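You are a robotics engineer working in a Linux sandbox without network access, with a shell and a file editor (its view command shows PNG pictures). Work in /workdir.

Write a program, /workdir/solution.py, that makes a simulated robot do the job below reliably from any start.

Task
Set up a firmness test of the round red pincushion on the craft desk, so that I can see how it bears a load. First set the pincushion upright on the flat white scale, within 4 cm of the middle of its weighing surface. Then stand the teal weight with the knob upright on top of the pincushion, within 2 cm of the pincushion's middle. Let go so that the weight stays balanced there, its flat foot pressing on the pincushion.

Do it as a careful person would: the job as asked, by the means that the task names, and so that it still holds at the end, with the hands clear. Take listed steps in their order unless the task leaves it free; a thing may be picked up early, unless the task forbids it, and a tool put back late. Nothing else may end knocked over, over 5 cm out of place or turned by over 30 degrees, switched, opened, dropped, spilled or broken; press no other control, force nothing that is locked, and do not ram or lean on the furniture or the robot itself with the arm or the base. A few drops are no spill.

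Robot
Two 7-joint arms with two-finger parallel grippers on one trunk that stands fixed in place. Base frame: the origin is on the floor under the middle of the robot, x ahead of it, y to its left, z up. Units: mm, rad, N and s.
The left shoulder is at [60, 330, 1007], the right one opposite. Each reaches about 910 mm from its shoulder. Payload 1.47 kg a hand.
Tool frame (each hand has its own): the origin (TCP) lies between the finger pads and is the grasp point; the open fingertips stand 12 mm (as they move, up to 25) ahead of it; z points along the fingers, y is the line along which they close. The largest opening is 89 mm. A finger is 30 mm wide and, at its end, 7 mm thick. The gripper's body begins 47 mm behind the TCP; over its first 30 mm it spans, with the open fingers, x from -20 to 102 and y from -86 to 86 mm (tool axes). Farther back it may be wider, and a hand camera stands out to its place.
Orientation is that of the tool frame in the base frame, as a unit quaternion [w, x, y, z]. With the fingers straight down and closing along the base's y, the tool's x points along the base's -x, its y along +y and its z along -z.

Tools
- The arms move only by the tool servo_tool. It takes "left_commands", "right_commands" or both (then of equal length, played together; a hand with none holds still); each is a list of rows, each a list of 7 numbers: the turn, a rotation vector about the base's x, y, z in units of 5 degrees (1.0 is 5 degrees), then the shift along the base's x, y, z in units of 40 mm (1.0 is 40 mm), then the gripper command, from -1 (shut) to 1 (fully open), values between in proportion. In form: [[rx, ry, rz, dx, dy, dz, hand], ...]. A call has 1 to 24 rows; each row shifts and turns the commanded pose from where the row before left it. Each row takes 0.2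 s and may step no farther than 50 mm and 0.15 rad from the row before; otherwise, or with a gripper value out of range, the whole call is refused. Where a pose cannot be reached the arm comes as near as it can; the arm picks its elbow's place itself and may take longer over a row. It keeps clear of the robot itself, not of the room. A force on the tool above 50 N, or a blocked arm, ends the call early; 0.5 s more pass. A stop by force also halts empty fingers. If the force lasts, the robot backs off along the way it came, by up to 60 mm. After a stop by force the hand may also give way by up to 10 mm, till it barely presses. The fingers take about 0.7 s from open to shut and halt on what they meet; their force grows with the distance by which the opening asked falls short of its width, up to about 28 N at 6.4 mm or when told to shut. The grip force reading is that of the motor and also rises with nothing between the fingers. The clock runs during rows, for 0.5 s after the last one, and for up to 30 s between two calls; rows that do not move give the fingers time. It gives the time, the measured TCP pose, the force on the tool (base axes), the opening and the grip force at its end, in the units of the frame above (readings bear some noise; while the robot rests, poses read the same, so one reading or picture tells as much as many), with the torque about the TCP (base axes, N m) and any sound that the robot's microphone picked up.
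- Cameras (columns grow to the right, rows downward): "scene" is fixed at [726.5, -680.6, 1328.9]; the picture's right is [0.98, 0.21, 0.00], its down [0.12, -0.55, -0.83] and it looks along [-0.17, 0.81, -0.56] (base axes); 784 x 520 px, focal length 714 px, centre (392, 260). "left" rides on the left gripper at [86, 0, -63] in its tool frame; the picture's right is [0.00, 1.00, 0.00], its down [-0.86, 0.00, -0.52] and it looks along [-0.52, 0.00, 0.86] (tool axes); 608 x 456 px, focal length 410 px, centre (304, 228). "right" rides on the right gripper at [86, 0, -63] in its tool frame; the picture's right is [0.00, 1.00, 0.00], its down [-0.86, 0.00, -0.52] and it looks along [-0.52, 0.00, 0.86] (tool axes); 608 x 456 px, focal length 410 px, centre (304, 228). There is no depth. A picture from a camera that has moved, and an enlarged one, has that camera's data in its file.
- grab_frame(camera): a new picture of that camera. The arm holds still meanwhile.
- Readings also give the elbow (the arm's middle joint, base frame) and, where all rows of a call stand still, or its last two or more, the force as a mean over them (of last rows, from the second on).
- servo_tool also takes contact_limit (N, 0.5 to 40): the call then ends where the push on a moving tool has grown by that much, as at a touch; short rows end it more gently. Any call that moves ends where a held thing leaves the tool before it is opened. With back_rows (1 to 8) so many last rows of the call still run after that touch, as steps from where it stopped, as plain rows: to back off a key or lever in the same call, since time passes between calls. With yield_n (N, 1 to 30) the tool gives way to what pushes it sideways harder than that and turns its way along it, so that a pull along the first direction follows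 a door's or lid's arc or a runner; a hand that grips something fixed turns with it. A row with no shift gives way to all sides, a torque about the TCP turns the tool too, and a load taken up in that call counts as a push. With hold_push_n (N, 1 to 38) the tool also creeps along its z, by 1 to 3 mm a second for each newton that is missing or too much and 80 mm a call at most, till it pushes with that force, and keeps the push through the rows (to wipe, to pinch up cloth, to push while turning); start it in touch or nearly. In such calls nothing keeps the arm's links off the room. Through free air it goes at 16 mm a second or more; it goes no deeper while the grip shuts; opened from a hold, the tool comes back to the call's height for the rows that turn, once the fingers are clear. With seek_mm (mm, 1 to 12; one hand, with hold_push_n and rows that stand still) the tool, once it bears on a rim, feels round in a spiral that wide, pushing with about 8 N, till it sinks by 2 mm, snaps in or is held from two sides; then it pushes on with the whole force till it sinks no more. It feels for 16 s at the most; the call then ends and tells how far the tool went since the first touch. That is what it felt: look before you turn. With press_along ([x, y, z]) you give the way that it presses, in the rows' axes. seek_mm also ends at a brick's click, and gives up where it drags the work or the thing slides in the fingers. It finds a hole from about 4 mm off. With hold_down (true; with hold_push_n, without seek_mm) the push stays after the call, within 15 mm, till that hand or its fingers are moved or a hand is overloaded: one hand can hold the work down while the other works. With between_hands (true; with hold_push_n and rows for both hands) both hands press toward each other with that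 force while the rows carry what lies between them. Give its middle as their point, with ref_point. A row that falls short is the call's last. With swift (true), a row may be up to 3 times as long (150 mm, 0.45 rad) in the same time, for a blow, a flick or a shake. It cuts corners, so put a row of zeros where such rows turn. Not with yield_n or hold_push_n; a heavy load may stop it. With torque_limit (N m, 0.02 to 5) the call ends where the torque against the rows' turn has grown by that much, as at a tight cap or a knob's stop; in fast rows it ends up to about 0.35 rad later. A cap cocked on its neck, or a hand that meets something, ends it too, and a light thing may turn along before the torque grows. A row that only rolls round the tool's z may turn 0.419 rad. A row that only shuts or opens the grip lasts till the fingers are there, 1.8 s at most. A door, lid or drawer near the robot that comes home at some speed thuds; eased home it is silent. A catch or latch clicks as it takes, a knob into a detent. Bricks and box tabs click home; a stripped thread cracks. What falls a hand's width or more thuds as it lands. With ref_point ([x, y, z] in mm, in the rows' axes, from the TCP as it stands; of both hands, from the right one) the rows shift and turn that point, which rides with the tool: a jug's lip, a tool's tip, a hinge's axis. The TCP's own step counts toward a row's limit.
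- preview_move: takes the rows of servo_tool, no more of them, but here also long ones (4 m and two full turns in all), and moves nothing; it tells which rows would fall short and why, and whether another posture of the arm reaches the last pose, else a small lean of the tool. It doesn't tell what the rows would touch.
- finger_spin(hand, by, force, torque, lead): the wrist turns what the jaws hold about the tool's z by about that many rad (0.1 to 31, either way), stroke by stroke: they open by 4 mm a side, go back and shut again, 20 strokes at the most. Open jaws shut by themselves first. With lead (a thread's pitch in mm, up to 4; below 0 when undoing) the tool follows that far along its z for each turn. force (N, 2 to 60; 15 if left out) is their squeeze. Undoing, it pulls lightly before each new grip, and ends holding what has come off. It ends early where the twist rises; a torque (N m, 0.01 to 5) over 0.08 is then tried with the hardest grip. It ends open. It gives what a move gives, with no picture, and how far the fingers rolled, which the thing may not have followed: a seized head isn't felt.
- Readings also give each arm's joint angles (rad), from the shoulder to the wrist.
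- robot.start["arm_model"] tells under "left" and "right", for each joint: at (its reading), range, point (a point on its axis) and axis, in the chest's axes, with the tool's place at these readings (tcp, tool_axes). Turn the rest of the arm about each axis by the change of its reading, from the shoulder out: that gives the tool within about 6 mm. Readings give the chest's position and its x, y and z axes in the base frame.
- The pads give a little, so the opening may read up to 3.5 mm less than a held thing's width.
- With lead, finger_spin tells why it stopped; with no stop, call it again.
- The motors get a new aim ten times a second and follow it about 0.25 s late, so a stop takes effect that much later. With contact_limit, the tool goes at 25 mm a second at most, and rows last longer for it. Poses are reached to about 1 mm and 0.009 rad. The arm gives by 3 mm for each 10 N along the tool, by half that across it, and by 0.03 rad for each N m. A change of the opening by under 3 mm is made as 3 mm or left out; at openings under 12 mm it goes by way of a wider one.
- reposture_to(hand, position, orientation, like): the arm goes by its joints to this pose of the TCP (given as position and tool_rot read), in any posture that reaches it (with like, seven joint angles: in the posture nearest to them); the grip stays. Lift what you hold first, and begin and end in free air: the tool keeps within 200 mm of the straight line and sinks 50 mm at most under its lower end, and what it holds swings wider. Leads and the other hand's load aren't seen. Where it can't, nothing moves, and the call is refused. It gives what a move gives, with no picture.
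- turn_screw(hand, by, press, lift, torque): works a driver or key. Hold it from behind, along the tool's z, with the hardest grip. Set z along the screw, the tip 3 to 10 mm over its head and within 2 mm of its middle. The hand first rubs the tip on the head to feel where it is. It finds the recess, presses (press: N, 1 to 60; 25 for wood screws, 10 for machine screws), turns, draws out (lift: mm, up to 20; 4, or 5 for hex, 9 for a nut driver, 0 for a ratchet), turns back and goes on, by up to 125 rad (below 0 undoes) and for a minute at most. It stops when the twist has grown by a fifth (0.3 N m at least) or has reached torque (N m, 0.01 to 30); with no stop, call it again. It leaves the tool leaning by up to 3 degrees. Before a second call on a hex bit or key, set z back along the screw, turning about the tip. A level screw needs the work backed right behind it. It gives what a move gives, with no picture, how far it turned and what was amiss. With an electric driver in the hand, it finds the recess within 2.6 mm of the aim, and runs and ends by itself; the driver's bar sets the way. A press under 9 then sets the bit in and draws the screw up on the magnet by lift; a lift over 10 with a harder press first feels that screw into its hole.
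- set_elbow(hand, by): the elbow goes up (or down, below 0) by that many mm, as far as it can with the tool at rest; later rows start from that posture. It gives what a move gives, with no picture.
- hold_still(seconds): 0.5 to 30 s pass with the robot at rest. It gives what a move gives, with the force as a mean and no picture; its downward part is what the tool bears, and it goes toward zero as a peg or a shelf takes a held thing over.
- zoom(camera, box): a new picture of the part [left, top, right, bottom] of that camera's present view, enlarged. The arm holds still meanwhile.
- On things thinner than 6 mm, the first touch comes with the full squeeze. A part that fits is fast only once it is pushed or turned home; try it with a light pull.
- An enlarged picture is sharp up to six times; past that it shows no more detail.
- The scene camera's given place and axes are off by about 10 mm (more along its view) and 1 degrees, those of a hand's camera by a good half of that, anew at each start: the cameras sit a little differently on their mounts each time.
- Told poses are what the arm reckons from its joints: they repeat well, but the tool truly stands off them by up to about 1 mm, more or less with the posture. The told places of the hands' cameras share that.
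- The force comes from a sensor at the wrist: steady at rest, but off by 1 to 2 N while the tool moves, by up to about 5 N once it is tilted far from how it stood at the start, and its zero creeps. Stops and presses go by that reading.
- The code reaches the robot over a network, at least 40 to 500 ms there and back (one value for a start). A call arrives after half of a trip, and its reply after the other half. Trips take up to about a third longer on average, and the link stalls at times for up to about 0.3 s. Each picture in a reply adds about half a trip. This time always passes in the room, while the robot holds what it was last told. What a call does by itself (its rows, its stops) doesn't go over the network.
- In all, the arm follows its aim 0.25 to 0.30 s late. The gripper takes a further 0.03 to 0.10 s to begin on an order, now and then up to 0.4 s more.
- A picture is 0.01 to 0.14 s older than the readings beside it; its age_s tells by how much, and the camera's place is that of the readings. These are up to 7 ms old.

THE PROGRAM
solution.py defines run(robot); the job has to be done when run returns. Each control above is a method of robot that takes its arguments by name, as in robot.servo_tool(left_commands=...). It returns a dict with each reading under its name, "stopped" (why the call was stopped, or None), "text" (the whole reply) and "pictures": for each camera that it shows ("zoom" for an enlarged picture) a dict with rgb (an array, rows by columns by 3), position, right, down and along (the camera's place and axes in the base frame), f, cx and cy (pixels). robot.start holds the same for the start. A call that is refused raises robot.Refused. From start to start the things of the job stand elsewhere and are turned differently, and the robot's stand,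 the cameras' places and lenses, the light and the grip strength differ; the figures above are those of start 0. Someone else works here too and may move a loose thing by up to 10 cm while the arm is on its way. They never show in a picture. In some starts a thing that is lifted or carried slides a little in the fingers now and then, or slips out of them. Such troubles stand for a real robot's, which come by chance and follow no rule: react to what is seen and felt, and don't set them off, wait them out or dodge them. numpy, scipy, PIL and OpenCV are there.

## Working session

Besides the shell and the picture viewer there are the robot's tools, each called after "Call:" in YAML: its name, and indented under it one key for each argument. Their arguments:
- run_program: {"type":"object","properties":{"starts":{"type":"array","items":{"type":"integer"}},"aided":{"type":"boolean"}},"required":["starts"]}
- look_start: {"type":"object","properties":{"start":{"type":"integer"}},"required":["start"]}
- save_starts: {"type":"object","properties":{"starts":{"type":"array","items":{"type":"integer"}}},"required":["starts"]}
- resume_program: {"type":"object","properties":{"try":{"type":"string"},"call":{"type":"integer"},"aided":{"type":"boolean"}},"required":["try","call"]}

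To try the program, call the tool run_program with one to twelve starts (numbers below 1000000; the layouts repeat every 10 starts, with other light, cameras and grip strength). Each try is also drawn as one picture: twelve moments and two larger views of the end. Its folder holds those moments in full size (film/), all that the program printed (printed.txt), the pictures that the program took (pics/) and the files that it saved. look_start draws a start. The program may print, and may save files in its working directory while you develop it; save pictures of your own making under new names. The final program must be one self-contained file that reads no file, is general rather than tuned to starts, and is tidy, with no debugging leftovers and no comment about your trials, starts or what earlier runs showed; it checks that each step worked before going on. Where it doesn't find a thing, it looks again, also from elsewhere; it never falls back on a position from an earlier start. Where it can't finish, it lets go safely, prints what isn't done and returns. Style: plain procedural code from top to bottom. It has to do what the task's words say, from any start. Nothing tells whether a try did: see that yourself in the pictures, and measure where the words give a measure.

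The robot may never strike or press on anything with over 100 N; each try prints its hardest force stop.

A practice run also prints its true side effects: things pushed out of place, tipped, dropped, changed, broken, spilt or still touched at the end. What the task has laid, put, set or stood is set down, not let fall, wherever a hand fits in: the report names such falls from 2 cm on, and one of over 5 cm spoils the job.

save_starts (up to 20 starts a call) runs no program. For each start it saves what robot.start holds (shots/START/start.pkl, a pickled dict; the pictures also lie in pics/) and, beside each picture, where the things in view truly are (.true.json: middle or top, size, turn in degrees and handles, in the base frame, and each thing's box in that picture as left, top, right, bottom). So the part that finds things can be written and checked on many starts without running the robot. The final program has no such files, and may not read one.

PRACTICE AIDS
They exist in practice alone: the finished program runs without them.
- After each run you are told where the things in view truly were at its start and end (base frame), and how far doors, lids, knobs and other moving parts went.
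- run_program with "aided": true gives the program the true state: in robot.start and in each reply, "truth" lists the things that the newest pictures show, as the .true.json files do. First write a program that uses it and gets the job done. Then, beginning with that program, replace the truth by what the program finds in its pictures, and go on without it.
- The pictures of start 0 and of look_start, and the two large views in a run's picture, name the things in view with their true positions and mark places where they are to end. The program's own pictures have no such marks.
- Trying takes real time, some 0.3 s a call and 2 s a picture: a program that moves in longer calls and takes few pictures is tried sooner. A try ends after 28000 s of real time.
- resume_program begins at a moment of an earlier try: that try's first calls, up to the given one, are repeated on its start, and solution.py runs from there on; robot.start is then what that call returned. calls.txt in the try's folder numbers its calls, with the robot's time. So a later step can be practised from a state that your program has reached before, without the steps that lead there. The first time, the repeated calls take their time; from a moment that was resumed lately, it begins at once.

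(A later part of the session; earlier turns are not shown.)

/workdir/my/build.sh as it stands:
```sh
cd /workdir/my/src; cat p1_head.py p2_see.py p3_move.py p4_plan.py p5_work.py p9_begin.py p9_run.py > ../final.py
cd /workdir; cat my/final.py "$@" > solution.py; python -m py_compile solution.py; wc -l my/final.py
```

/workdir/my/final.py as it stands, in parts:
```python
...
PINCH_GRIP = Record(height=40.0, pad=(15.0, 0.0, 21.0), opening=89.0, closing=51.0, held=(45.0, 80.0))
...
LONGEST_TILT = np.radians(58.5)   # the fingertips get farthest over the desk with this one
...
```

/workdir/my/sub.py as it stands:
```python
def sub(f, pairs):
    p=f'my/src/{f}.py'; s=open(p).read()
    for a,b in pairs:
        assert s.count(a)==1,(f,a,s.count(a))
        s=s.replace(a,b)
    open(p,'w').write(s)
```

```bash
cd /workdir && python - <<'E'
import sys; sys.path.insert(0,'my')
from sub import sub
sub('p4_plan',[('''                plans.append(Record(hand=hand, grip=PINCH_GRIP, pick=way[0], place=way[-1], merit=-short))
''','''                plans.append(Record(hand=hand, grip=PINCH_GRIP, pick=way[0], place=way[-1], tilt=LONGEST_TILT,
                                    final=False, merit=-short))
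''')])
E
bash my/build.sh && cmp solution.py my/final.py && python - <<'E'
import ast,re,builtins
src=open('solution.py').read(); t=ast.parse(src)
top=set()
for n in t.body:
    if isinstance(n,ast.FunctionDef): top.add(n.name)
    elif isinstance(n,ast.Assign): top|={x.id for x in n.targets}
    elif isinstance(n,(ast.Import,ast.ImportFrom)): top|={a.asname or a.name for a in n.names}
loads={n.id for n in ast.walk(t) if isinstance(n,ast.Name) and isinstance(n.ctx,ast.Load)}
print('unused top-level:',top-loads)
for f in t.body:
    if isinstance(f,ast.FunctionDef):
        st={n.id for n in ast.walk(f) if isinstance(n,ast.Name) and isinstance(n.ctx,ast.Store)}|{a.arg for n in ast.walk(f) if isinstance(n,ast.arguments) for a in n.args+([n.kwarg] if n.kwarg else [])}|{n.name for n in ast.walk(f) if isinstance(n,(ast.FunctionDef,ast.ExceptHandler)) and n is not f and n.name}
        ld={n.id for n in ast.walk(f) if isinstance(n,ast.Name) and isinstance(n.ctx,ast.Load)}
        if st-ld-{'_'}: print(f.name,'unused',st-ld)
        if ld-st-top-set(dir(builtins)): print(f.name,'undefined',ld-st-top-set(dir(builtins)))
        if st&top: print(f.name,'shadows',st&top)
print('long lines',[i for i,l in enumerate(src.split('\n'),1) if len(l)>120])
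print('suspects',re.findall(r'open\(|pickle|truth|imwrite|\.save|sleep|trial|layout',src))
E
sed -n '/^# -* handling/,$p' solution.py
```

```text
1054 my/final.py
unused top-level: {'run'}
match_scale shadows {'best'}
long lines []
suspects []
# ---------------------------------------------------------------- handling

def pick_up(job, thing, plan):
    """Come up to the thing, look once more, and grip it. True if it is in the hand."""
    hand, rotation, planned, grip = plan.hand, plan.pick.rotation, thing.foot, plan.grip
    if not (travel(job, hand, plan.pick.position - 130 * rotation[:, 2], rotation)
            and move(job, hand, [(plan.pick.position - 55 * rotation[:, 2], rotation)], grip.opening, step=20)):
        return False
    view = look(job, hand.name)
    notice(job, view, busy=thing)
    shift = relocate(job, thing, view, 4)
    if not (fills_place(thing, view) if shift is None else shift < 12):
        print(f"The {thing.name} is no longer where it was; looking again.")
        return False
    position = plan.pick.position + thing.foot - planned
    if not move(job, hand, [(position, rotation)], grip.opening, step=8, contact_limit=5):
        return False
    set_fingers(job, hand, grip.closing)
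    plan.origin = Record(position=position, rotation=rotation)
    plan.load = (body(thing, thing.foot, thing.axis) - position) @ rotation
    return grip is PINCH_GRIP or holding(job, hand, grip)


def low_way(job, thing, plan, target, short=0.0):
    """Poses that take the thing low over the desk to above the target, or to this much short of it."""
    hand, grip = plan.hand, plan.grip
    start, rotation = tool_pose(job, hand)
    corners = route(job, hand, thing, start, target.position)
    marks = np.r_[0, np.cumsum(span(np.diff(corners, axis=0)))] + 1e-3 * np.arange(len(corners))
    end = max(marks[-1] - short, 0)
    first, last = wrist_angles(hand, start, rotation), wrist_angles(hand, target.position, target.rotation)
    shape = np.vstack([plan.load, hand_points(grip.held[1])])
    places, rotations, heights = [], [], []
    for mark in np.linspace(0, end, int(max(end / 18, np.abs(last - first).sum() / 0.12)) + 2):
        places.append(np.array([np.interp(mark, marks, corners[:, i]) for i in range(3)]))
        rotations.append(tool_axes(*(first + (last - first) * mark / marks[-1])))
        points = places[-1] + shape @ rotations[-1].T
        tops = [np.where(gap < 12, top, job.desk) for gap, top in obstacles(job, points, thing)]
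        heights.append((np.max(tops, axis=0) - points[:, 2]).max() + CARRY_GAP)
    return [(place + UP * max(heights[max(i - 1, 0):i + 2]), rotations[i]) for i, place in enumerate(places)]


def carry(job, plan, poses):
    """True if the hand has gone through the poses and still holds the thing."""
    return move(job, plan.hand, poses, plan.grip.closing, step=20) and holding(job, plan.hand, plan.grip)


def hangs_low(job, plan):
    """Feel toward the desk: a thing that meets it early has slid down in the fingers."""
    position, rotation = tool_pose(job, plan.hand)
    move(job, plan.hand, [(position - 0.6 * CARRY_GAP * UP, rotation)], plan.grip.closing, step=3, contact_limit=3)
    return bool(job.readings["stopped"])


def set_down(job, plan, position, rotation):
    """Lower the thing until it touches; an early touch has to be felt twice. True if it rests there."""
    for _ in range(2):
        move(job, plan.hand, [(position - 12 * UP, rotation)], plan.grip.closing, step=3, contact_limit=3)
        if not job.readings["stopped"] or not holding(job, plan.hand, plan.grip):
            return False
        if tool_pose(job, plan.hand)[0][2] < position[2] + 5:
            break
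    return True


def take_to(job, thing, plan, target):
    """Carry the thing to the target and set it down. True if it rests there."""
    way = low_way(job, thing, plan, target)
    return carry(job, plan, way) and set_down(job, plan, target.position, target.rotation)


def deliver(job, thing, plan):
    """Carry the thing to its place, look at that on the way, and set it down. True if it rests there."""
    hand, place = plan.hand, plan.place
    if plan.grip is PINCH_GRIP:
        move(job, hand, [(place.position + 2 * UP, place.rotation)], plan.grip.closing, step=6, contact_limit=8)
        return True
    way = low_way(job, thing, plan, place)
    level = list(takewhile(lambda pose: pose[0][2] < way[0][0][2] + 8, way))
    if thing is job.cushion and 2 < len(level) < len(way):
        if not carry(job, plan, level):
            return False
        if hangs_low(job, plan):
            print("The pincushion has slid in the fingers and might catch on an edge; gripping it anew.")
            return set_down(job, plan, level[-1][0] - CARRY_GAP * UP, level[-1][1])
    if plan.final:
        if not carry(job, plan, low_way(job, thing, plan, place, short=78)):
            return False
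        view = look(job, hand.name)
        if scale_gone(job.scale, view):
            return False
        if thing is job.weight:
            relocate(job, job.cushion, view, 0.5)
        place = place_pose(job, hand, thing, plan.pick, goal_of(job, thing), plan.tilt)
    return place is not None and take_to(job, thing, plan, place)


def carry_out(job, thing, plan):
    """One try at the plan. It ends with the hand empty and clear, however it went."""
    hand, grip = plan.hand, plan.grip
    job.busy = (thing, plan)
    if pick_up(job, thing, plan):
        if not deliver(job, thing, plan):
            if holding(job, hand, grip):
                print(f"The {thing.name} could not be set down there; putting it back.")
                take_to(job, thing, plan, plan.origin)
            else:
                print(f"The {thing.name} slipped out of the hand; looking for it.")
        position, rotation = tool_pose(job, hand)
        thing.foot, thing.axis = position + rotation @ grip.pad - UP * grip.height, UP
    else:
        job.missed.append(plan.pick)
    let_go(job, hand, grip.opening)
    job.busy = None
    for one in job.things:
        one.measured = False


def bring(job, thing, aside=False):
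    """One try at taking the thing to its goal, or else to a free spot. False if there is no way."""
    plan = None
    if not aside and not toppled(thing):
        plan = first_feasible(job, plans_between(job, thing, thing.foot, thing.axis, goal_of(job, thing)))
    if plan:
        plan.final = True
    else:
        plan = next(filter(None, (first_feasible(job, plans) for plans in plans_to_spots(job, thing))), None)
    if not plan and thing is job.cushion and not aside:
        plan = first_feasible(job, plans_to_slide(job, thing))
    if plan:
        carry_out(job, thing, plan)
    return plan is not None


# ---------------------------------------------------------------- the job

def stands_at(thing, goal, tolerance):
    return span(thing.foot - goal) < tolerance and abs(thing.foot[2] - goal[2]) < 10 and lean(thing.axis) < UPRIGHT


def work(job):
    """Take the next open step until none is left. Gives what kept the job from being done, or None."""
    cushion, weight = job.cushion, job.weight
    for _ in range(ROUNDS):
        if not find(job, cushion):
            return "the pincushion was not found"
        if not find_scale(job):
            return "the scale was not found"
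        job.cushion_set = stands_at(cushion, pan_middle(job), PAN_TOLERANCE)
        if job.cushion_set:
            if not find(job, weight):
                return "the teal weight was not found"
            if stands_at(weight, goal_of(job, weight), STACK_TOLERANCE):
                return None
            if not (bring(job, weight) or (span(weight.foot - cushion.foot) < NEARBY and bring(job, cushion, True))):
                return "no hand can take the teal weight to the pincushion"
            continue
        near = weight.foot is not None and min(span(weight.foot - cushion.foot),
                                               span(weight.foot - pan_middle(job))) < NEARBY
        near = near and find(job, weight)
        in_way = near and (span(weight.foot - cushion.foot) < 45 or span(weight.foot - pan_middle(job)) < 80)
        if not ((not in_way and bring(job, cushion)) or (near and bring(job, weight, True))):
            return "no hand can take the pincushion to the scale"
    return "too many tries went wrong"


def make_hand(start, name, side):
    model, picture = start["arm_model"][name], start["pictures"][name]
    tool = rotation_of(start[f"{name}_tool_rot"])
    camera = Record(position=tool.T @ np.subtract(picture["position"], start[f"{name}_position"]),
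                    axes=tool.T @ picture_axes(picture), f=picture["f"],
                    centre=np.array([picture["cx"], picture["cy"]]))
    return Record(name=name, side=side, camera=camera, mount_error=np.zeros(6), support=14, parked=False,
                  home=np.array(start[f"{name}_position"]),
                  shoulder=np.add(start["chest position"], model["point"][1] @ np.array(start["chest axes"])),
                  senses=np.sign([model["axis"][0][2], -np.dot(model["axis"][6], tool[:, 2])]))


def make_job(robot):
    cushion, weight, other = (Record(**kind, parts=[rings(profile) for profile in kind["profiles"]],
                                     foot=None, axis=UP, measured=False)
                              for kind in (CUSHION, WEIGHT, OTHER_WEIGHT))
    return Record(robot=robot, readings=robot.start, views=[], missed=[], busy=None, cushion_set=False,
                  hands=[make_hand(robot.start, "left", 1), make_hand(robot.start, "right", -1)],
                  desk=None, scale=None, cushion=cushion, weight=weight, things=[cushion, weight, other])


def survey(job):
    """Rough places of the things from the pictures at the start."""
    views = {camera: make_view(job, camera, picture) for camera, picture in job.robot.start["pictures"].items()}
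    for seen in sightings_of(job, job.cushion, views["scene"])[:1]:
        job.desk = seen.foot[2]
        job.cushion.foot, job.scale = seen.foot, match_scale(job, views["scene"])
        job.desk = None


def run(robot):
    job = make_job(robot)
    survey(job)
    try:
        for hand in job.hands:
            park(job, hand)
        problem = work(job)
    except robot.Refused as refusal:
        problem = f"the robot refused a call ({refusal})"
        if job.busy:
            thing, plan = job.busy
            if holding(job, plan.hand, plan.grip):
                take_to(job, thing, plan, plan.origin)
            let_go(job, plan.hand, plan.grip.opening)
    for hand in job.hands:
        park(job, hand)
    if problem is None:
        print("Done: the pincushion stands on the scale, and the teal weight on the pincushion.")
    else:
        print("Not done:", "" if job.cushion_set else "the pincushion is not known to stand on the scale, and",
              f"the teal weight is not known to stand on the pincushion: {problem}.")
```

```bash
cd /workdir && python - <<'E'
import sys; sys.path.insert(0,'my')
from sub import sub
sub('p2_see',[('''    best = None
    for turn in''','''    matches = []
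    for turn in'''),
('''        if best is None or score[at] > best.score:
            best = Record(score=score[at], middle=grid[at], angle=angle, inner=inner[at], outer=outer[at])
    return best
''','''        matches.append(Record(score=score[at], middle=grid[at], angle=angle, inner=inner[at], outer=outer[at]))
    return max(matches, key=lambda match: match.score)
''')])
sub('p9_run',[('''    else:
        print("Not done:", "" if job.cushion_set else "the pincushion is not known to stand on the scale, and",
              f"the teal weight is not known to stand on the pincushion: {problem}.")
''','''    else:
        if not job.cushion_set:
            print("Not done: setting the pincushion on the scale.")
        print("Not done: standing the teal weight on the pincushion.")
        print(f"Stopped because {problem}.")
''')])
E
bash my/build.sh && cmp solution.py my/final.py && tail -25 solution.py && md5sum solution.py
```

```text
1055 my/final.py


def run(robot):
    job = make_job(robot)
    survey(job)
    try:
        for hand in job.hands:
            park(job, hand)
        problem = work(job)
    except robot.Refused as refusal:
        problem = f"the robot refused a call ({refusal})"
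        if job.busy:
            thing, plan = job.busy
            if holding(job, plan.hand, plan.grip):
                take_to(job, thing, plan, plan.origin)
            let_go(job, plan.hand, plan.grip.opening)
    for hand in job.hands:
        park(job, hand)
    if problem is None:
        print("Done: the pincushion stands on the scale, and the teal weight on the pincushion.")
    else:
        if not job.cushion_set:
            print("Not done: setting the pincushion on the scale.")
        print("Not done: standing the teal weight on the pincushion.")
        print(f"Stopped because {problem}.")
c0206c4710e6b7d63c447653d3380142  solution.py
```

Call:
run_program:
  starts: [140,251,362,473,584,695,706,817,928,1039]

```text
start 140: the program ran to its end; ended at 115 s after 77 calls; force stops 0; side effects: none; picture: runs/025_start140/film.png
truly, at the start (base frame, mm): pincushion middle [852.0, -33.0, 784.0], turned -71.0 degrees; yarn scale pan top [700.0, 115.0, 778.0], turned -180.0 degrees; pattern weight middle [618.0, -213.0, 779.0], turned 168.0 degrees; yarn scale tare button middle [645.0, 219.0, 779.0], slid to -0.0 (shut 0.0, open 2.0); pattern weight middle [700.0, -237.0, 779.0], turned 0.0 degrees; yarn scale middle [700.0, 133.0, 769.0], turned -180.0 degrees
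truly, at the end (base frame, mm): pincushion middle [702.0, 113.0, 802.0], turned -46.0 degrees; pattern weight middle [702.0, 113.0, 845.0], turned -167.0 degrees; yarn scale tare button middle [645.0, 219.0, 779.0], slid to -0.0 (shut 0.0, open 2.0)
truly, parts that move: yarn scale tare button slides from 0 (shut) to 2 (open) mm: -0 at the start, -0 to -0 on the way, -0 at the end
The pincushion is no longer where it was; looking again.
Done: the pincushion stands on the scale, and the teal weight on the pincushion.

start 251: the program ran to its end; ended at 137 s after 79 calls; force stops 0; side effects: none; picture: runs/025_start251/film.png
truly, at the start (base frame, mm): pincushion middle [867.0, -17.0, 784.0], turned 11.0 degrees; yarn scale pan top [700.0, 295.0, 778.0], turned -180.0 degrees; pattern weight middle [633.0, 153.0, 779.0], turned -106.0 degrees; pattern weight middle [700.0, -57.0, 779.0], turned 0.0 degrees; yarn scale tare button middle [645.0, 399.0, 779.0], slid to -0.0 (shut 0.0, open 2.0); yarn scale middle [700.0, 313.0, 769.0], turned -180.0 degrees
truly, at the end (base frame, mm): pincushion middle [703.0, 297.0, 802.0], turned 24.0 degrees; pattern weight middle [702.0, 296.0, 845.0], turned -92.0 degrees; yarn scale tare button middle [645.0, 399.0, 779.0], slid to -0.0 (shut 0.0, open 2.0)
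truly, parts that move: yarn scale tare button slides from 0 (shut) to 2 (open) mm: -0 at the start, -0 to -0 on the way, -0 at the end
The pincushion is no longer where it was; looking again.
Done: the pincushion stands on the scale, and the teal weight on the pincushion.

start 362: the program ran to its end; ended at 115 s after 80 calls; force stops 0; side effects: none; picture: runs/025_start362/film.png
truly, at the start (base frame, mm): pincushion middle [868.0, -145.0, 784.0], turned -10.0 degrees; yarn scale pan top [630.0, 132.0, 778.0], turned -180.0 degrees; pattern weight middle [601.0, -18.0, 779.0], turned -166.0 degrees; pattern weight middle [630.0, -220.0, 779.0], turned 0.0 degrees; yarn scale tare button middle [575.0, 236.0, 779.0], slid to -0.0 (shut 0.0, open 2.0); yarn scale middle [630.0, 150.0, 769.0], turned -180.0 degrees
truly, at the end (base frame, mm): pincushion middle [630.0, 134.0, 802.0], turned 21.0 degrees; pattern weight middle [631.0, 134.0, 845.0], turned -152.0 degrees; yarn scale tare button middle [575.0, 236.0, 779.0], slid to -0.0 (shut 0.0, open 2.0); pattern weight middle [630.0, -220.0, 779.0], turned 0.0 degrees; yarn scale middle [630.0, 150.0, 769.0], turned 180.0 degrees
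truly, parts that move: yarn scale tare button slides from 0 (shut) to 2 (open) mm: -0 at the start, -0 to -0 on the way, -0 at the end
The pincushion is no longer where it was; looking again.
Done: the pincushion stands on the scale, and the teal weight on the pincushion.

start 473: the program ran to its end; ended at 109 s after 81 calls; force stops 0; side effects: none; picture: runs/025_start473/film.png
truly, at the start (base frame, mm): pincushion middle [805.0, -59.0, 784.0], turned 144.0 degrees; yarn scale pan top [700.0, 136.0, 778.0], turned -180.0 degrees; pattern weight middle [678.0, -306.0, 779.0], turned 64.0 degrees; yarn scale tare button middle [645.0, 240.0, 779.0], slid to -0.0 (shut 0.0, open 2.0); yarn scale middle [700.0, 154.0, 769.0], turned -180.0 degrees; pattern weight middle [700.0, -216.0, 779.0], turned 0.0 degrees
truly, at the end (base frame, mm): pincushion middle [701.0, 137.0, 802.0], turned 160.0 degrees; yarn scale pan top [700.0, 136.0, 778.0], turned -180.0 degrees; pattern weight middle [702.0, 138.0, 845.0], turned 111.0 degrees; yarn scale tare button middle [645.0, 240.0, 779.0], slid to -0.0 (shut 0.0, open 2.0)
truly, parts that move: yarn scale tare button slides from 0 (shut) to 2 (open) mm: -0 at the start, -0 to -0 on the way, -0 at the end; pin tin lid turns from 0 (shut) to 105 (open) degrees: -0 at the start, -0 to -0 on the way, -0 at the end
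The teal weight is no longer where it was; looking again.
Done: the pincushion stands on the scale, and the teal weight on the pincushion.

start 584: the program ran to its end; ended at 90 s after 56 calls; force stops 0; side effects: none; picture: runs/025_start584/film.png
truly, at the start (base frame, mm): pincushion middle [556.0, 737.0, 784.0], turned -38.0 degrees; yarn scale pan top [452.0, 638.0, 778.0], turned -135.0 degrees; pattern weight middle [501.0, 325.0, 779.0], turned 146.0 degrees; yarn scale middle [439.0, 651.0, 769.0], turned -135.0 degrees; yarn scale tare button middle [340.0, 673.0, 779.0], slid to -0.0 (shut 0.0, open 2.0); pattern weight middle [701.0, 389.0, 779.0], turned 45.0 degrees
truly, at the end (base frame, mm): pincushion middle [454.0, 639.0, 802.0], turned -39.0 degrees; pattern weight middle [454.0, 638.0, 845.0], turned -173.0 degrees
truly, parts that move: yarn scale tare button slides from 0 (shut) to 2 (open) mm: -0 at the start, -0 to -0 on the way, -0 at the end
Done: the pincushion stands on the scale, and the teal weight on the pincushion.

start 695: the program ran to its end; ended at 112 s after 63 calls; force stops 0; side effects: none; picture: runs/025_start695/film.png
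truly, at the start (base frame, mm): pincushion middle [805.0, -96.0, 784.0], turned 111.0 degrees; yarn scale pan top [844.0, 82.0, 778.0], turned -180.0 degrees; pattern weight middle [667.0, -269.0, 779.0], turned -148.0 degrees; yarn scale tare button middle [789.0, 186.0, 779.0], slid to -0.0 (shut 0.0, open 2.0)
truly, at the end (base frame, mm): pincushion middle [847.0, 75.0, 802.0], turned 122.0 degrees; pattern weight middle [846.0, 75.0, 845.0], turned -122.0 degrees
truly, parts that move: yarn scale tare button slides from 0 (shut) to 2 (open) mm: -0 at the start, -0 to -0 on the way, -0 at the end
Done: the pincushion stands on the scale, and the teal weight on the pincushion.

start 706: the program ran to its end; ended at 132 s after 90 calls; force stops 0; side effects: none; picture: runs/025_start706/film.png
truly, at the start (base frame, mm): pincushion middle [841.0, -79.0, 784.0], turned 115.0 degrees; yarn scale pan top [824.0, 132.0, 778.0], turned -180.0 degrees; pattern weight middle [770.0, -298.0, 779.0], turned 138.0 degrees
truly, at the end (base frame, mm): pincushion middle [828.0, 132.0, 802.0], turned 135.0 degrees; pattern weight middle [828.0, 131.0, 845.0], turned 166.0 degrees
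truly, parts that move: pin tin lid turns from 0 (shut) to 105 (open) degrees: -0 at the start, -0 to -0 on the way, -0 at the end; yarn scale tare button slides from 0 (shut) to 2 (open) mm: -0 at the start, -0 to -0 on the way, -0 at the end; bus tin lid turns from 0 (shut) to 105 (open) degrees: -0 at the start, -0 to -0 on the way, -0 at the end
Done: the pincushion stands on the scale, and the teal weight on the pincushion.

start 817: the program ran to its end; ended at 93 s after 60 calls; force stops 0; side effects: none; picture: runs/025_start817/film.png
truly, at the start (base frame, mm): pincushion middle [764.0, -108.0, 784.0], turned 48.0 degrees; yarn scale pan top [750.0, 54.0, 778.0], turned 180.0 degrees; pattern weight middle [667.0, -200.0, 779.0], turned 163.0 degrees; yarn scale tare button middle [695.0, 158.0, 779.0], slid to -0.0 (shut 0.0, open 2.0); yarn scale middle [750.0, 72.0, 769.0], turned 180.0 degrees
truly, at the end (base frame, mm): pincushion middle [753.0, 53.0, 802.0], turned 59.0 degrees; pattern weight middle [754.0, 54.0, 845.0], turned -178.0 degrees
truly, parts that move: yarn scale tare button slides from 0 (shut) to 2 (open) mm: -0 at the start, -0 to -0 on the way, -0 at the end
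Done: the pincushion stands on the scale, and the teal weight on the pincushion.

start 928: the program ran to its end; ended at 84 s after 61 calls; force stops 0; side effects: none; picture: runs/025_start928/film.png
truly, at the start (base frame, mm): pincushion middle [813.0, 66.0, 784.0], turned 149.0 degrees; yarn scale pan top [700.0, 223.0, 778.0], turned -180.0 degrees; pattern weight middle [707.0, -44.0, 779.0], turned -92.0 degrees; yarn scale tare button middle [645.0, 327.0, 779.0], slid to -0.0 (shut 0.0, open 2.0); pattern weight middle [700.0, -129.0, 779.0], turned 0.0 degrees; yarn scale middle [700.0, 241.0, 769.0], turned -180.0 degrees
truly, at the end (base frame, mm): pincushion middle [706.0, 222.0, 802.0], turned 158.0 degrees; pattern weight middle [707.0, 222.0, 845.0], turned -75.0 degrees; yarn scale tare button middle [645.0, 327.0, 779.0], slid to -0.0 (shut 0.0, open 2.0)
truly, parts that move: yarn scale tare button slides from 0 (shut) to 2 (open) mm: -0 at the start, -0 to -0 on the way, -0 at the end
Done: the pincushion stands on the scale, and the teal weight on the pincushion.

start 1039: the program ran to its end; ended at 97 s after 64 calls; force stops 0; side effects: none; picture: runs/025_start1039/film.png
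truly, at the start (base frame, mm): pincushion middle [898.0, -147.0, 784.0], turned 146.0 degrees; yarn scale pan top [748.0, 82.0, 778.0], turned -180.0 degrees; pattern weight middle [732.0, -356.0, 779.0], turned 171.0 degrees; yarn scale tare button middle [693.0, 186.0, 779.0], slid to -0.0 (shut 0.0, open 2.0)
truly, at the end (base frame, mm): pincushion middle [752.0, 77.0, 802.0], turned 165.0 degrees; yarn scale pan top [748.0, 82.0, 778.0], turned -180.0 degrees; pattern weight middle [753.0, 77.0, 845.0], turned -157.0 degrees
truly, parts that move: yarn scale tare button slides from 0 (shut) to 2 (open) mm: -0 at the start, -0 to -0 on the way, -0 at the end
Done: the pincushion stands on the scale, and the teal weight on the pincushion.
```

View /workdir/runs/025_start695/film.png

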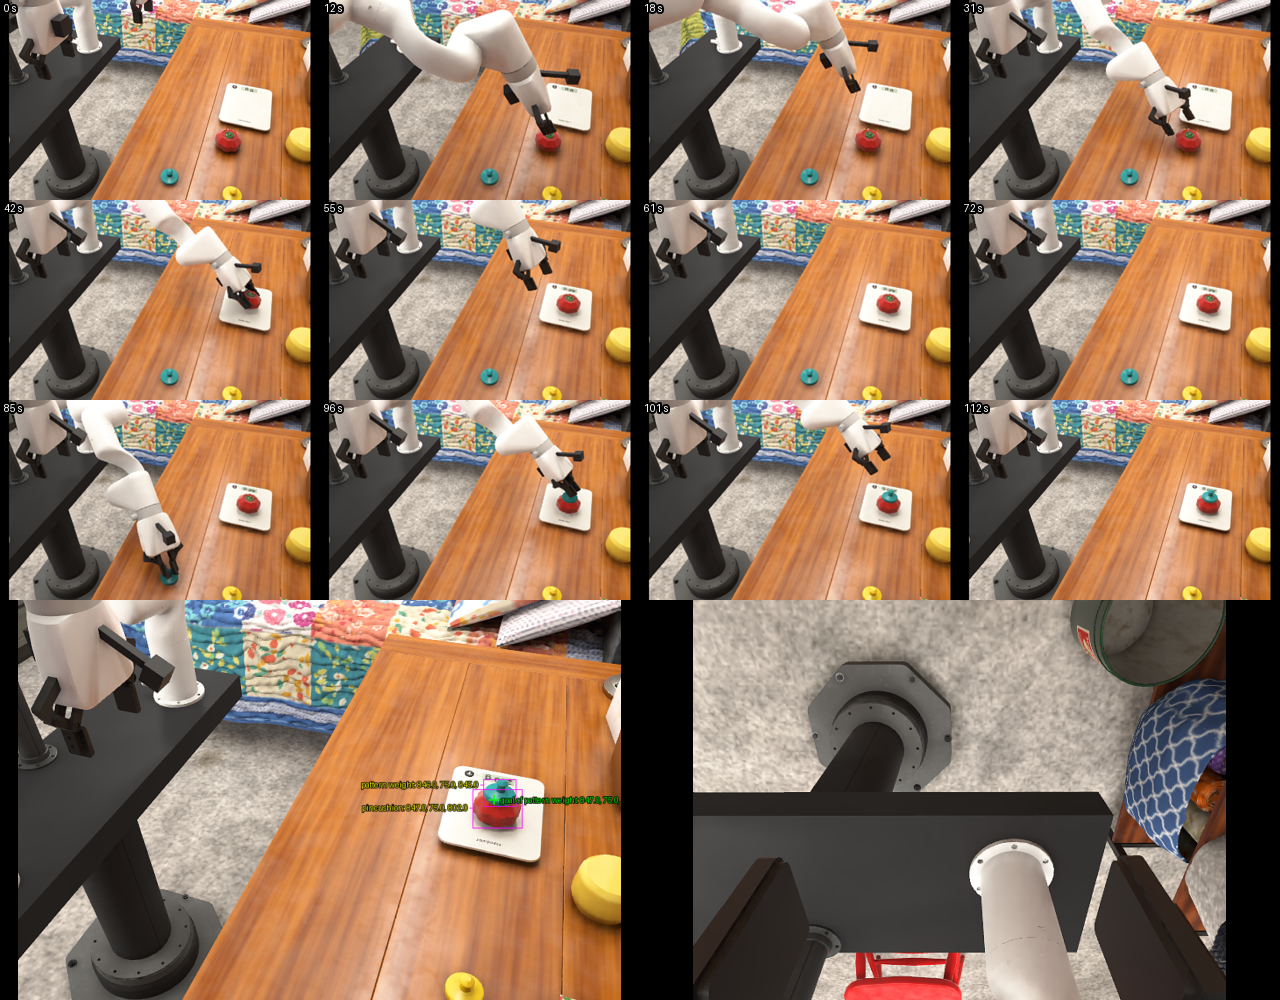

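Call:
run_program:
  starts: [2040,3151,4262,5373,6484,7595,8606,9717,10828,11939,12341,13456]

```text
start 2040: the program ran to its end; ended at 175 s after 100 calls; force stops 0; side effects: none; picture: runs/026_start2040/film.png
truly, at the start (base frame, mm): pincushion middle [852.0, -33.0, 784.0], turned -71.0 degrees; yarn scale pan top [700.0, 115.0, 778.0], turned -180.0 degrees; pattern weight middle [618.0, -213.0, 779.0], turned 168.0 degrees; yarn scale tare button middle [645.0, 219.0, 779.0], slid to -0.0 (shut 0.0, open 2.0); pattern weight middle [700.0, -237.0, 779.0], turned 0.0 degrees
truly, at the end (base frame, mm): pincushion middle [696.0, 119.0, 802.0], turned -57.0 degrees; yarn scale pan top [700.0, 115.0, 778.0], turned -180.0 degrees; pattern weight middle [696.0, 119.0, 845.0], turned -173.0 degrees; yarn scale tare button middle [645.0, 219.0, 779.0], slid to -0.0 (shut 0.0, open 2.0)
truly, parts that move: yarn scale tare button slides from 0 (shut) to 2 (open) mm: -0 at the start, -0 to -0 on the way, -0 at the end
The pincushion is no longer where it was; looking again.
Done: the pincushion stands on the scale, and the teal weight on the pincushion.

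start 3151: the program ran to its end; ended at 102 s after 63 calls; force stops 0; side effects: none; picture: runs/026_start3151/film.png
truly, at the start (base frame, mm): pincushion middle [867.0, -17.0, 784.0], turned 11.0 degrees; yarn scale pan top [700.0, 295.0, 778.0], turned -180.0 degrees; pattern weight middle [633.0, 153.0, 779.0], turned -106.0 degrees; yarn scale tare button middle [645.0, 399.0, 779.0], slid to -0.0 (shut 0.0, open 2.0); pattern weight middle [700.0, -57.0, 779.0], turned 0.0 degrees; yarn scale middle [700.0, 313.0, 769.0], turned -180.0 degrees
truly, at the end (base frame, mm): pincushion middle [701.0, 297.0, 802.0], turned 32.0 degrees; pattern weight middle [701.0, 297.0, 845.0], turned -92.0 degrees; yarn scale tare button middle [645.0, 399.0, 779.0], slid to -0.0 (shut 0.0, open 2.0)
truly, parts that move: yarn scale tare button slides from 0 (shut) to 2 (open) mm: -0 at the start, -0 to -0 on the way, -0 at the end
Done: the pincushion stands on the scale, and the teal weight on the pincushion.

start 4262: the program ran to its end; ended at 107 s after 63 calls; force stops 0; side effects: none; picture: runs/026_start4262/film.png
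truly, at the start (base frame, mm): pincushion middle [868.0, -145.0, 784.0], turned -10.0 degrees; yarn scale pan top [630.0, 132.0, 778.0], turned -180.0 degrees; pattern weight middle [601.0, -18.0, 779.0], turned -166.0 degrees; yarn scale tare button middle [575.0, 236.0, 779.0], slid to -0.0 (shut 0.0, open 2.0); yarn scale middle [630.0, 150.0, 769.0], turned -180.0 degrees; pattern weight middle [630.0, -220.0, 779.0], turned 0.0 degrees
truly, at the end (base frame, mm): pincushion middle [637.0, 133.0, 802.0], turned 17.0 degrees; yarn scale pan top [630.0, 132.0, 778.0], turned -180.0 degrees; pattern weight middle [637.0, 132.0, 845.0], turned -152.0 degrees; yarn scale tare button middle [575.0, 236.0, 779.0], slid to -0.0 (shut 0.0, open 2.0); pattern weight middle [630.0, -220.0, 779.0], turned 0.0 degrees; yarn scale middle [630.0, 150.0, 769.0], turned -180.0 degrees
truly, parts that move: yarn scale tare button slides from 0 (shut) to 2 (open) mm: -0 at the start, -0 to -0 on the way, -0 at the end
Done: the pincushion stands on the scale, and the teal weight on the pincushion.

start 5373: the program ran to its end; ended at 84 s after 61 calls; force stops 0; side effects: none; picture: runs/026_start5373/film.png
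truly, at the start (base frame, mm): pincushion middle [805.0, -59.0, 784.0], turned 144.0 degrees; yarn scale pan top [700.0, 136.0, 778.0], turned -180.0 degrees; pattern weight middle [678.0, -306.0, 779.0], turned 64.0 degrees; yarn scale tare button middle [645.0, 240.0, 779.0], slid to -0.0 (shut 0.0, open 2.0); yarn scale middle [700.0, 154.0, 769.0], turned -180.0 degrees; pattern weight middle [700.0, -216.0, 779.0], turned 0.0 degrees
truly, at the end (base frame, mm): pincushion middle [701.0, 138.0, 802.0], turned 160.0 degrees; yarn scale pan top [700.0, 136.0, 778.0], turned -180.0 degrees; pattern weight middle [702.0, 140.0, 845.0], turned 103.0 degrees; yarn scale tare button middle [645.0, 240.0, 779.0], slid to -0.0 (shut 0.0, open 2.0)
truly, parts that move: yarn scale tare button slides from 0 (shut) to 2 (open) mm: -0 at the start, -0 to -0 on the way, -0 at the end
Done: the pincushion stands on the scale, and the teal weight on the pincushion.

start 6484: the program ran to its end; ended at 76 s after 56 calls; force stops 0; side effects: none; picture: runs/026_start6484/film.png
truly, at the start (base frame, mm): pincushion middle [556.0, 737.0, 784.0], turned -38.0 degrees; yarn scale pan top [452.0, 639.0, 778.0], turned -135.0 degrees; pattern weight middle [501.0, 325.0, 779.0], turned 146.0 degrees; yarn scale tare button middle [339.0, 673.0, 779.0], slid to -0.0 (shut 0.0, open 2.0); yarn scale middle [439.0, 651.0, 769.0], turned -135.0 degrees
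truly, at the end (base frame, mm): pincushion middle [458.0, 642.0, 802.0], turned -38.0 degrees; yarn scale pan top [452.0, 639.0, 778.0], turned -135.0 degrees; pattern weight middle [458.0, 642.0, 845.0], turned -174.0 degrees
truly, parts that move: yarn scale tare button slides from 0 (shut) to 2 (open) mm: -0 at the start, -0 to -0 on the way, -0 at the end
Done: the pincushion stands on the scale, and the teal weight on the pincushion.

start 7595: the program ran to its end; ended at 103 s after 64 calls; force stops 0; side effects: none; picture: runs/026_start7595/film.png
truly, at the start (base frame, mm): pincushion middle [805.0, -96.0, 784.0], turned 111.0 degrees; yarn scale pan top [844.0, 82.0, 778.0], turned -180.0 degrees; pattern weight middle [667.0, -269.0, 779.0], turned -148.0 degrees
truly, at the end (base frame, mm): pincushion middle [847.0, 85.0, 802.0], turned 123.0 degrees; pattern weight middle [846.0, 84.0, 845.0], turned -121.0 degrees
truly, parts that move: pin tin lid turns from 0 (shut) to 105 (open) degrees: -0 at the start, -0 to -0 on the way, -0 at the end; yarn scale tare button slides from 0 (shut) to 2 (open) mm: -0 at the start, -0 to -0 on the way, -0 at the end
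Done: the pincushion stands on the scale, and the teal weight on the pincushion.

start 8606: the program ran to its end; ended at 196 s after 130 calls; force stops 0; side effects: none; picture: runs/026_start8606/film.png
truly, at the start (base frame, mm): pincushion middle [841.0, -79.0, 784.0], turned 115.0 degrees; yarn scale pan top [824.0, 132.0, 778.0], turned 180.0 degrees; pattern weight middle [770.0, -298.0, 779.0], turned 138.0 degrees; yarn scale tare button middle [769.0, 236.0, 779.0], slid to -0.0 (shut 0.0, open 2.0)
truly, at the end (base frame, mm): pincushion middle [824.0, 131.0, 802.0], turned 139.0 degrees; yarn scale pan top [824.0, 132.0, 778.0], turned 180.0 degrees; pattern weight middle [824.0, 130.0, 845.0], turned 157.0 degrees
truly, parts that move: yarn scale tare button slides from 0 (shut) to 2 (open) mm: -0 at the start, -0 to -0 on the way, -0 at the end; pin tin lid turns from 0 (shut) to 105 (open) degrees: -0 at the start, -0 to -0 on the way, -0 at the end
The pincushion is no longer where it was; looking again.
The teal weight slipped out of the hand; looking for it.
The teal weight slipped out of the hand; looking for it.
Done: the pincushion stands on the scale, and the teal weight on the pincushion.

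start 9717: the program ran to its end; ended at 88 s after 60 calls; force stops 0; side effects: none; picture: runs/026_start9717/film.png
truly, at the start (base frame, mm): pincushion middle [764.0, -108.0, 784.0], turned 48.0 degrees; yarn scale pan top [750.0, 54.0, 778.0], turned -180.0 degrees; pattern weight middle [667.0, -200.0, 779.0], turned 163.0 degrees
truly, at the end (base frame, mm): pincushion middle [751.0, 59.0, 802.0], turned 60.0 degrees; pattern weight middle [752.0, 58.0, 845.0], turned -178.0 degrees
truly, parts that move: yarn scale tare button slides from 0 (shut) to 2 (open) mm: -0 at the start, -0 to -0 on the way, -0 at the end
Done: the pincushion stands on the scale, and the teal weight on the pincushion.

start 10828: the program ran to its end; ended at 86 s after 61 calls; force stops 0; side effects: none; picture: runs/026_start10828/film.png
truly, at the start (base frame, mm): pincushion middle [813.0, 66.0, 784.0], turned 149.0 degrees; yarn scale pan top [700.0, 223.0, 778.0], turned -180.0 degrees; pattern weight middle [707.0, -44.0, 779.0], turned -92.0 degrees; pattern weight middle [700.0, -129.0, 779.0], turned 0.0 degrees; yarn scale tare button middle [645.0, 327.0, 779.0], slid to -0.0 (shut 0.0, open 2.0); yarn scale middle [700.0, 241.0, 769.0], turned -180.0 degrees
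truly, at the end (base frame, mm): pincushion middle [701.0, 223.0, 802.0], turned 158.0 degrees; yarn scale pan top [700.0, 223.0, 778.0], turned -180.0 degrees; pattern weight middle [703.0, 223.0, 845.0], turned -75.0 degrees; yarn scale tare button middle [645.0, 327.0, 779.0], slid to -0.0 (shut 0.0, open 2.0)
truly, parts that move: yarn scale tare button slides from 0 (shut) to 2 (open) mm: -0 at the start, -0 to -0 on the way, -0 at the end
Done: the pincushion stands on the scale, and the teal weight on the pincushion.

start 11939: the program ran to its end; ended at 146 s after 100 calls; force stops 0; side effects: none; picture: runs/026_start11939/film.png
truly, at the start (base frame, mm): pincushion middle [898.0, -147.0, 784.0], turned 146.0 degrees; yarn scale pan top [748.0, 82.0, 778.0], turned -180.0 degrees; pattern weight middle [732.0, -356.0, 779.0], turned 171.0 degrees
truly, at the end (base frame, mm): pincushion middle [747.0, 83.0, 802.0], turned 164.0 degrees; yarn scale pan top [748.0, 82.0, 778.0], turned 180.0 degrees; pattern weight middle [748.0, 82.0, 845.0], turned -156.0 degrees
truly, parts that move: yarn scale tare button slides from 0 (shut) to 2 (open) mm: -0 at the start, -0 to -0 on the way, -0 at the end; pin tin lid turns from 0 (shut) to 105 (open) degrees: -0 at the start, -0 to -0 on the way, -0 at the end; bus tin lid turns from 0 (shut) to 105 (open) degrees: -0 at the start, -0 to -0 on the way, -0 at the end
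The pincushion is no longer where it was; looking again.
Done: the pincushion stands on the scale, and the teal weight on the pincushion.

start 12341: the program ran to its end; ended at 114 s after 62 calls; force stops 0; side effects: none; picture: runs/026_start12341/film.png
truly, at the start (base frame, mm): pincushion middle [867.0, -17.0, 784.0], turned 11.0 degrees; yarn scale pan top [700.0, 295.0, 778.0], turned -180.0 degrees; pattern weight middle [633.0, 153.0, 779.0], turned -106.0 degrees; pattern weight middle [700.0, -57.0, 779.0], turned 0.0 degrees; yarn scale tare button middle [645.0, 399.0, 779.0], slid to -0.0 (shut 0.0, open 2.0); yarn scale middle [700.0, 313.0, 769.0], turned -180.0 degrees
truly, at the end (base frame, mm): pincushion middle [702.0, 297.0, 802.0], turned 31.0 degrees; pattern weight middle [702.0, 297.0, 845.0], turned -92.0 degrees; yarn scale tare button middle [645.0, 399.0, 779.0], slid to -0.0 (shut 0.0, open 2.0)
truly, parts that move: yarn scale tare button slides from 0 (shut) to 2 (open) mm: -0 at the start, -0 to -0 on the way, -0 at the end; pin tin lid turns from 0 (shut) to 105 (open) degrees: -0 at the start, -0 to -0 on the way, -0 at the end
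Done: the pincushion stands on the scale, and the teal weight on the pincushion.

start 13456: the program ran to its end; ended at 158 s after 91 calls; force stops 0; side effects: none; picture: runs/026_start13456/film.png
truly, at the start (base frame, mm): pincushion middle [841.0, -79.0, 784.0], turned 115.0 degrees; yarn scale pan top [824.0, 132.0, 778.0], turned -180.0 degrees; pattern weight middle [770.0, -298.0, 779.0], turned 138.0 degrees; yarn scale tare button middle [769.0, 236.0, 779.0], slid to -0.0 (shut 0.0, open 2.0)
truly, at the end (base frame, mm): pincushion middle [827.0, 131.0, 802.0], turned 135.0 degrees; yarn scale pan top [824.0, 132.0, 778.0], turned -180.0 degrees; pattern weight middle [828.0, 131.0, 845.0], turned 167.0 degrees
truly, parts that move: yarn scale tare button slides from 0 (shut) to 2 (open) mm: -0 at the start, -0 to -0 on the way, -0 at the end; pin tin lid turns from 0 (shut) to 105 (open) degrees: -0 at the start, -0 to -0 on the way, -0 at the end; bus tin lid turns from 0 (shut) to 105 (open) degrees: -0 at the start, -0 to -0 on the way, -0 at the end
Done: the pincushion stands on the scale, and the teal weight on the pincushion.
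```

```bash
cd /workdir && python - <<'E'
import glob,os,numpy as np
from PIL import Image, ImageDraw
ds=sorted(glob.glob('runs/025_*')+glob.glob('runs/026_*'))
W=Image.new('RGB',(6*220,4*220),'white')
for i,d in enumerate(ds):
    p=sorted(glob.glob(d+'/pics/*.png'))[-2]
    im=Image.open(p).convert('RGB'); w,h=im.size
    c=im.crop((w//2-110,h//2-150,w//2+110,h//2+70)); ImageDraw.Draw(c).text((3,3),d.split('start')[1],fill='blue')
    W.paste(c,((i%6)*220,(i//6)*220))
W.save('my/ends.png'); print(len(ds))
E
```

```text
22
```

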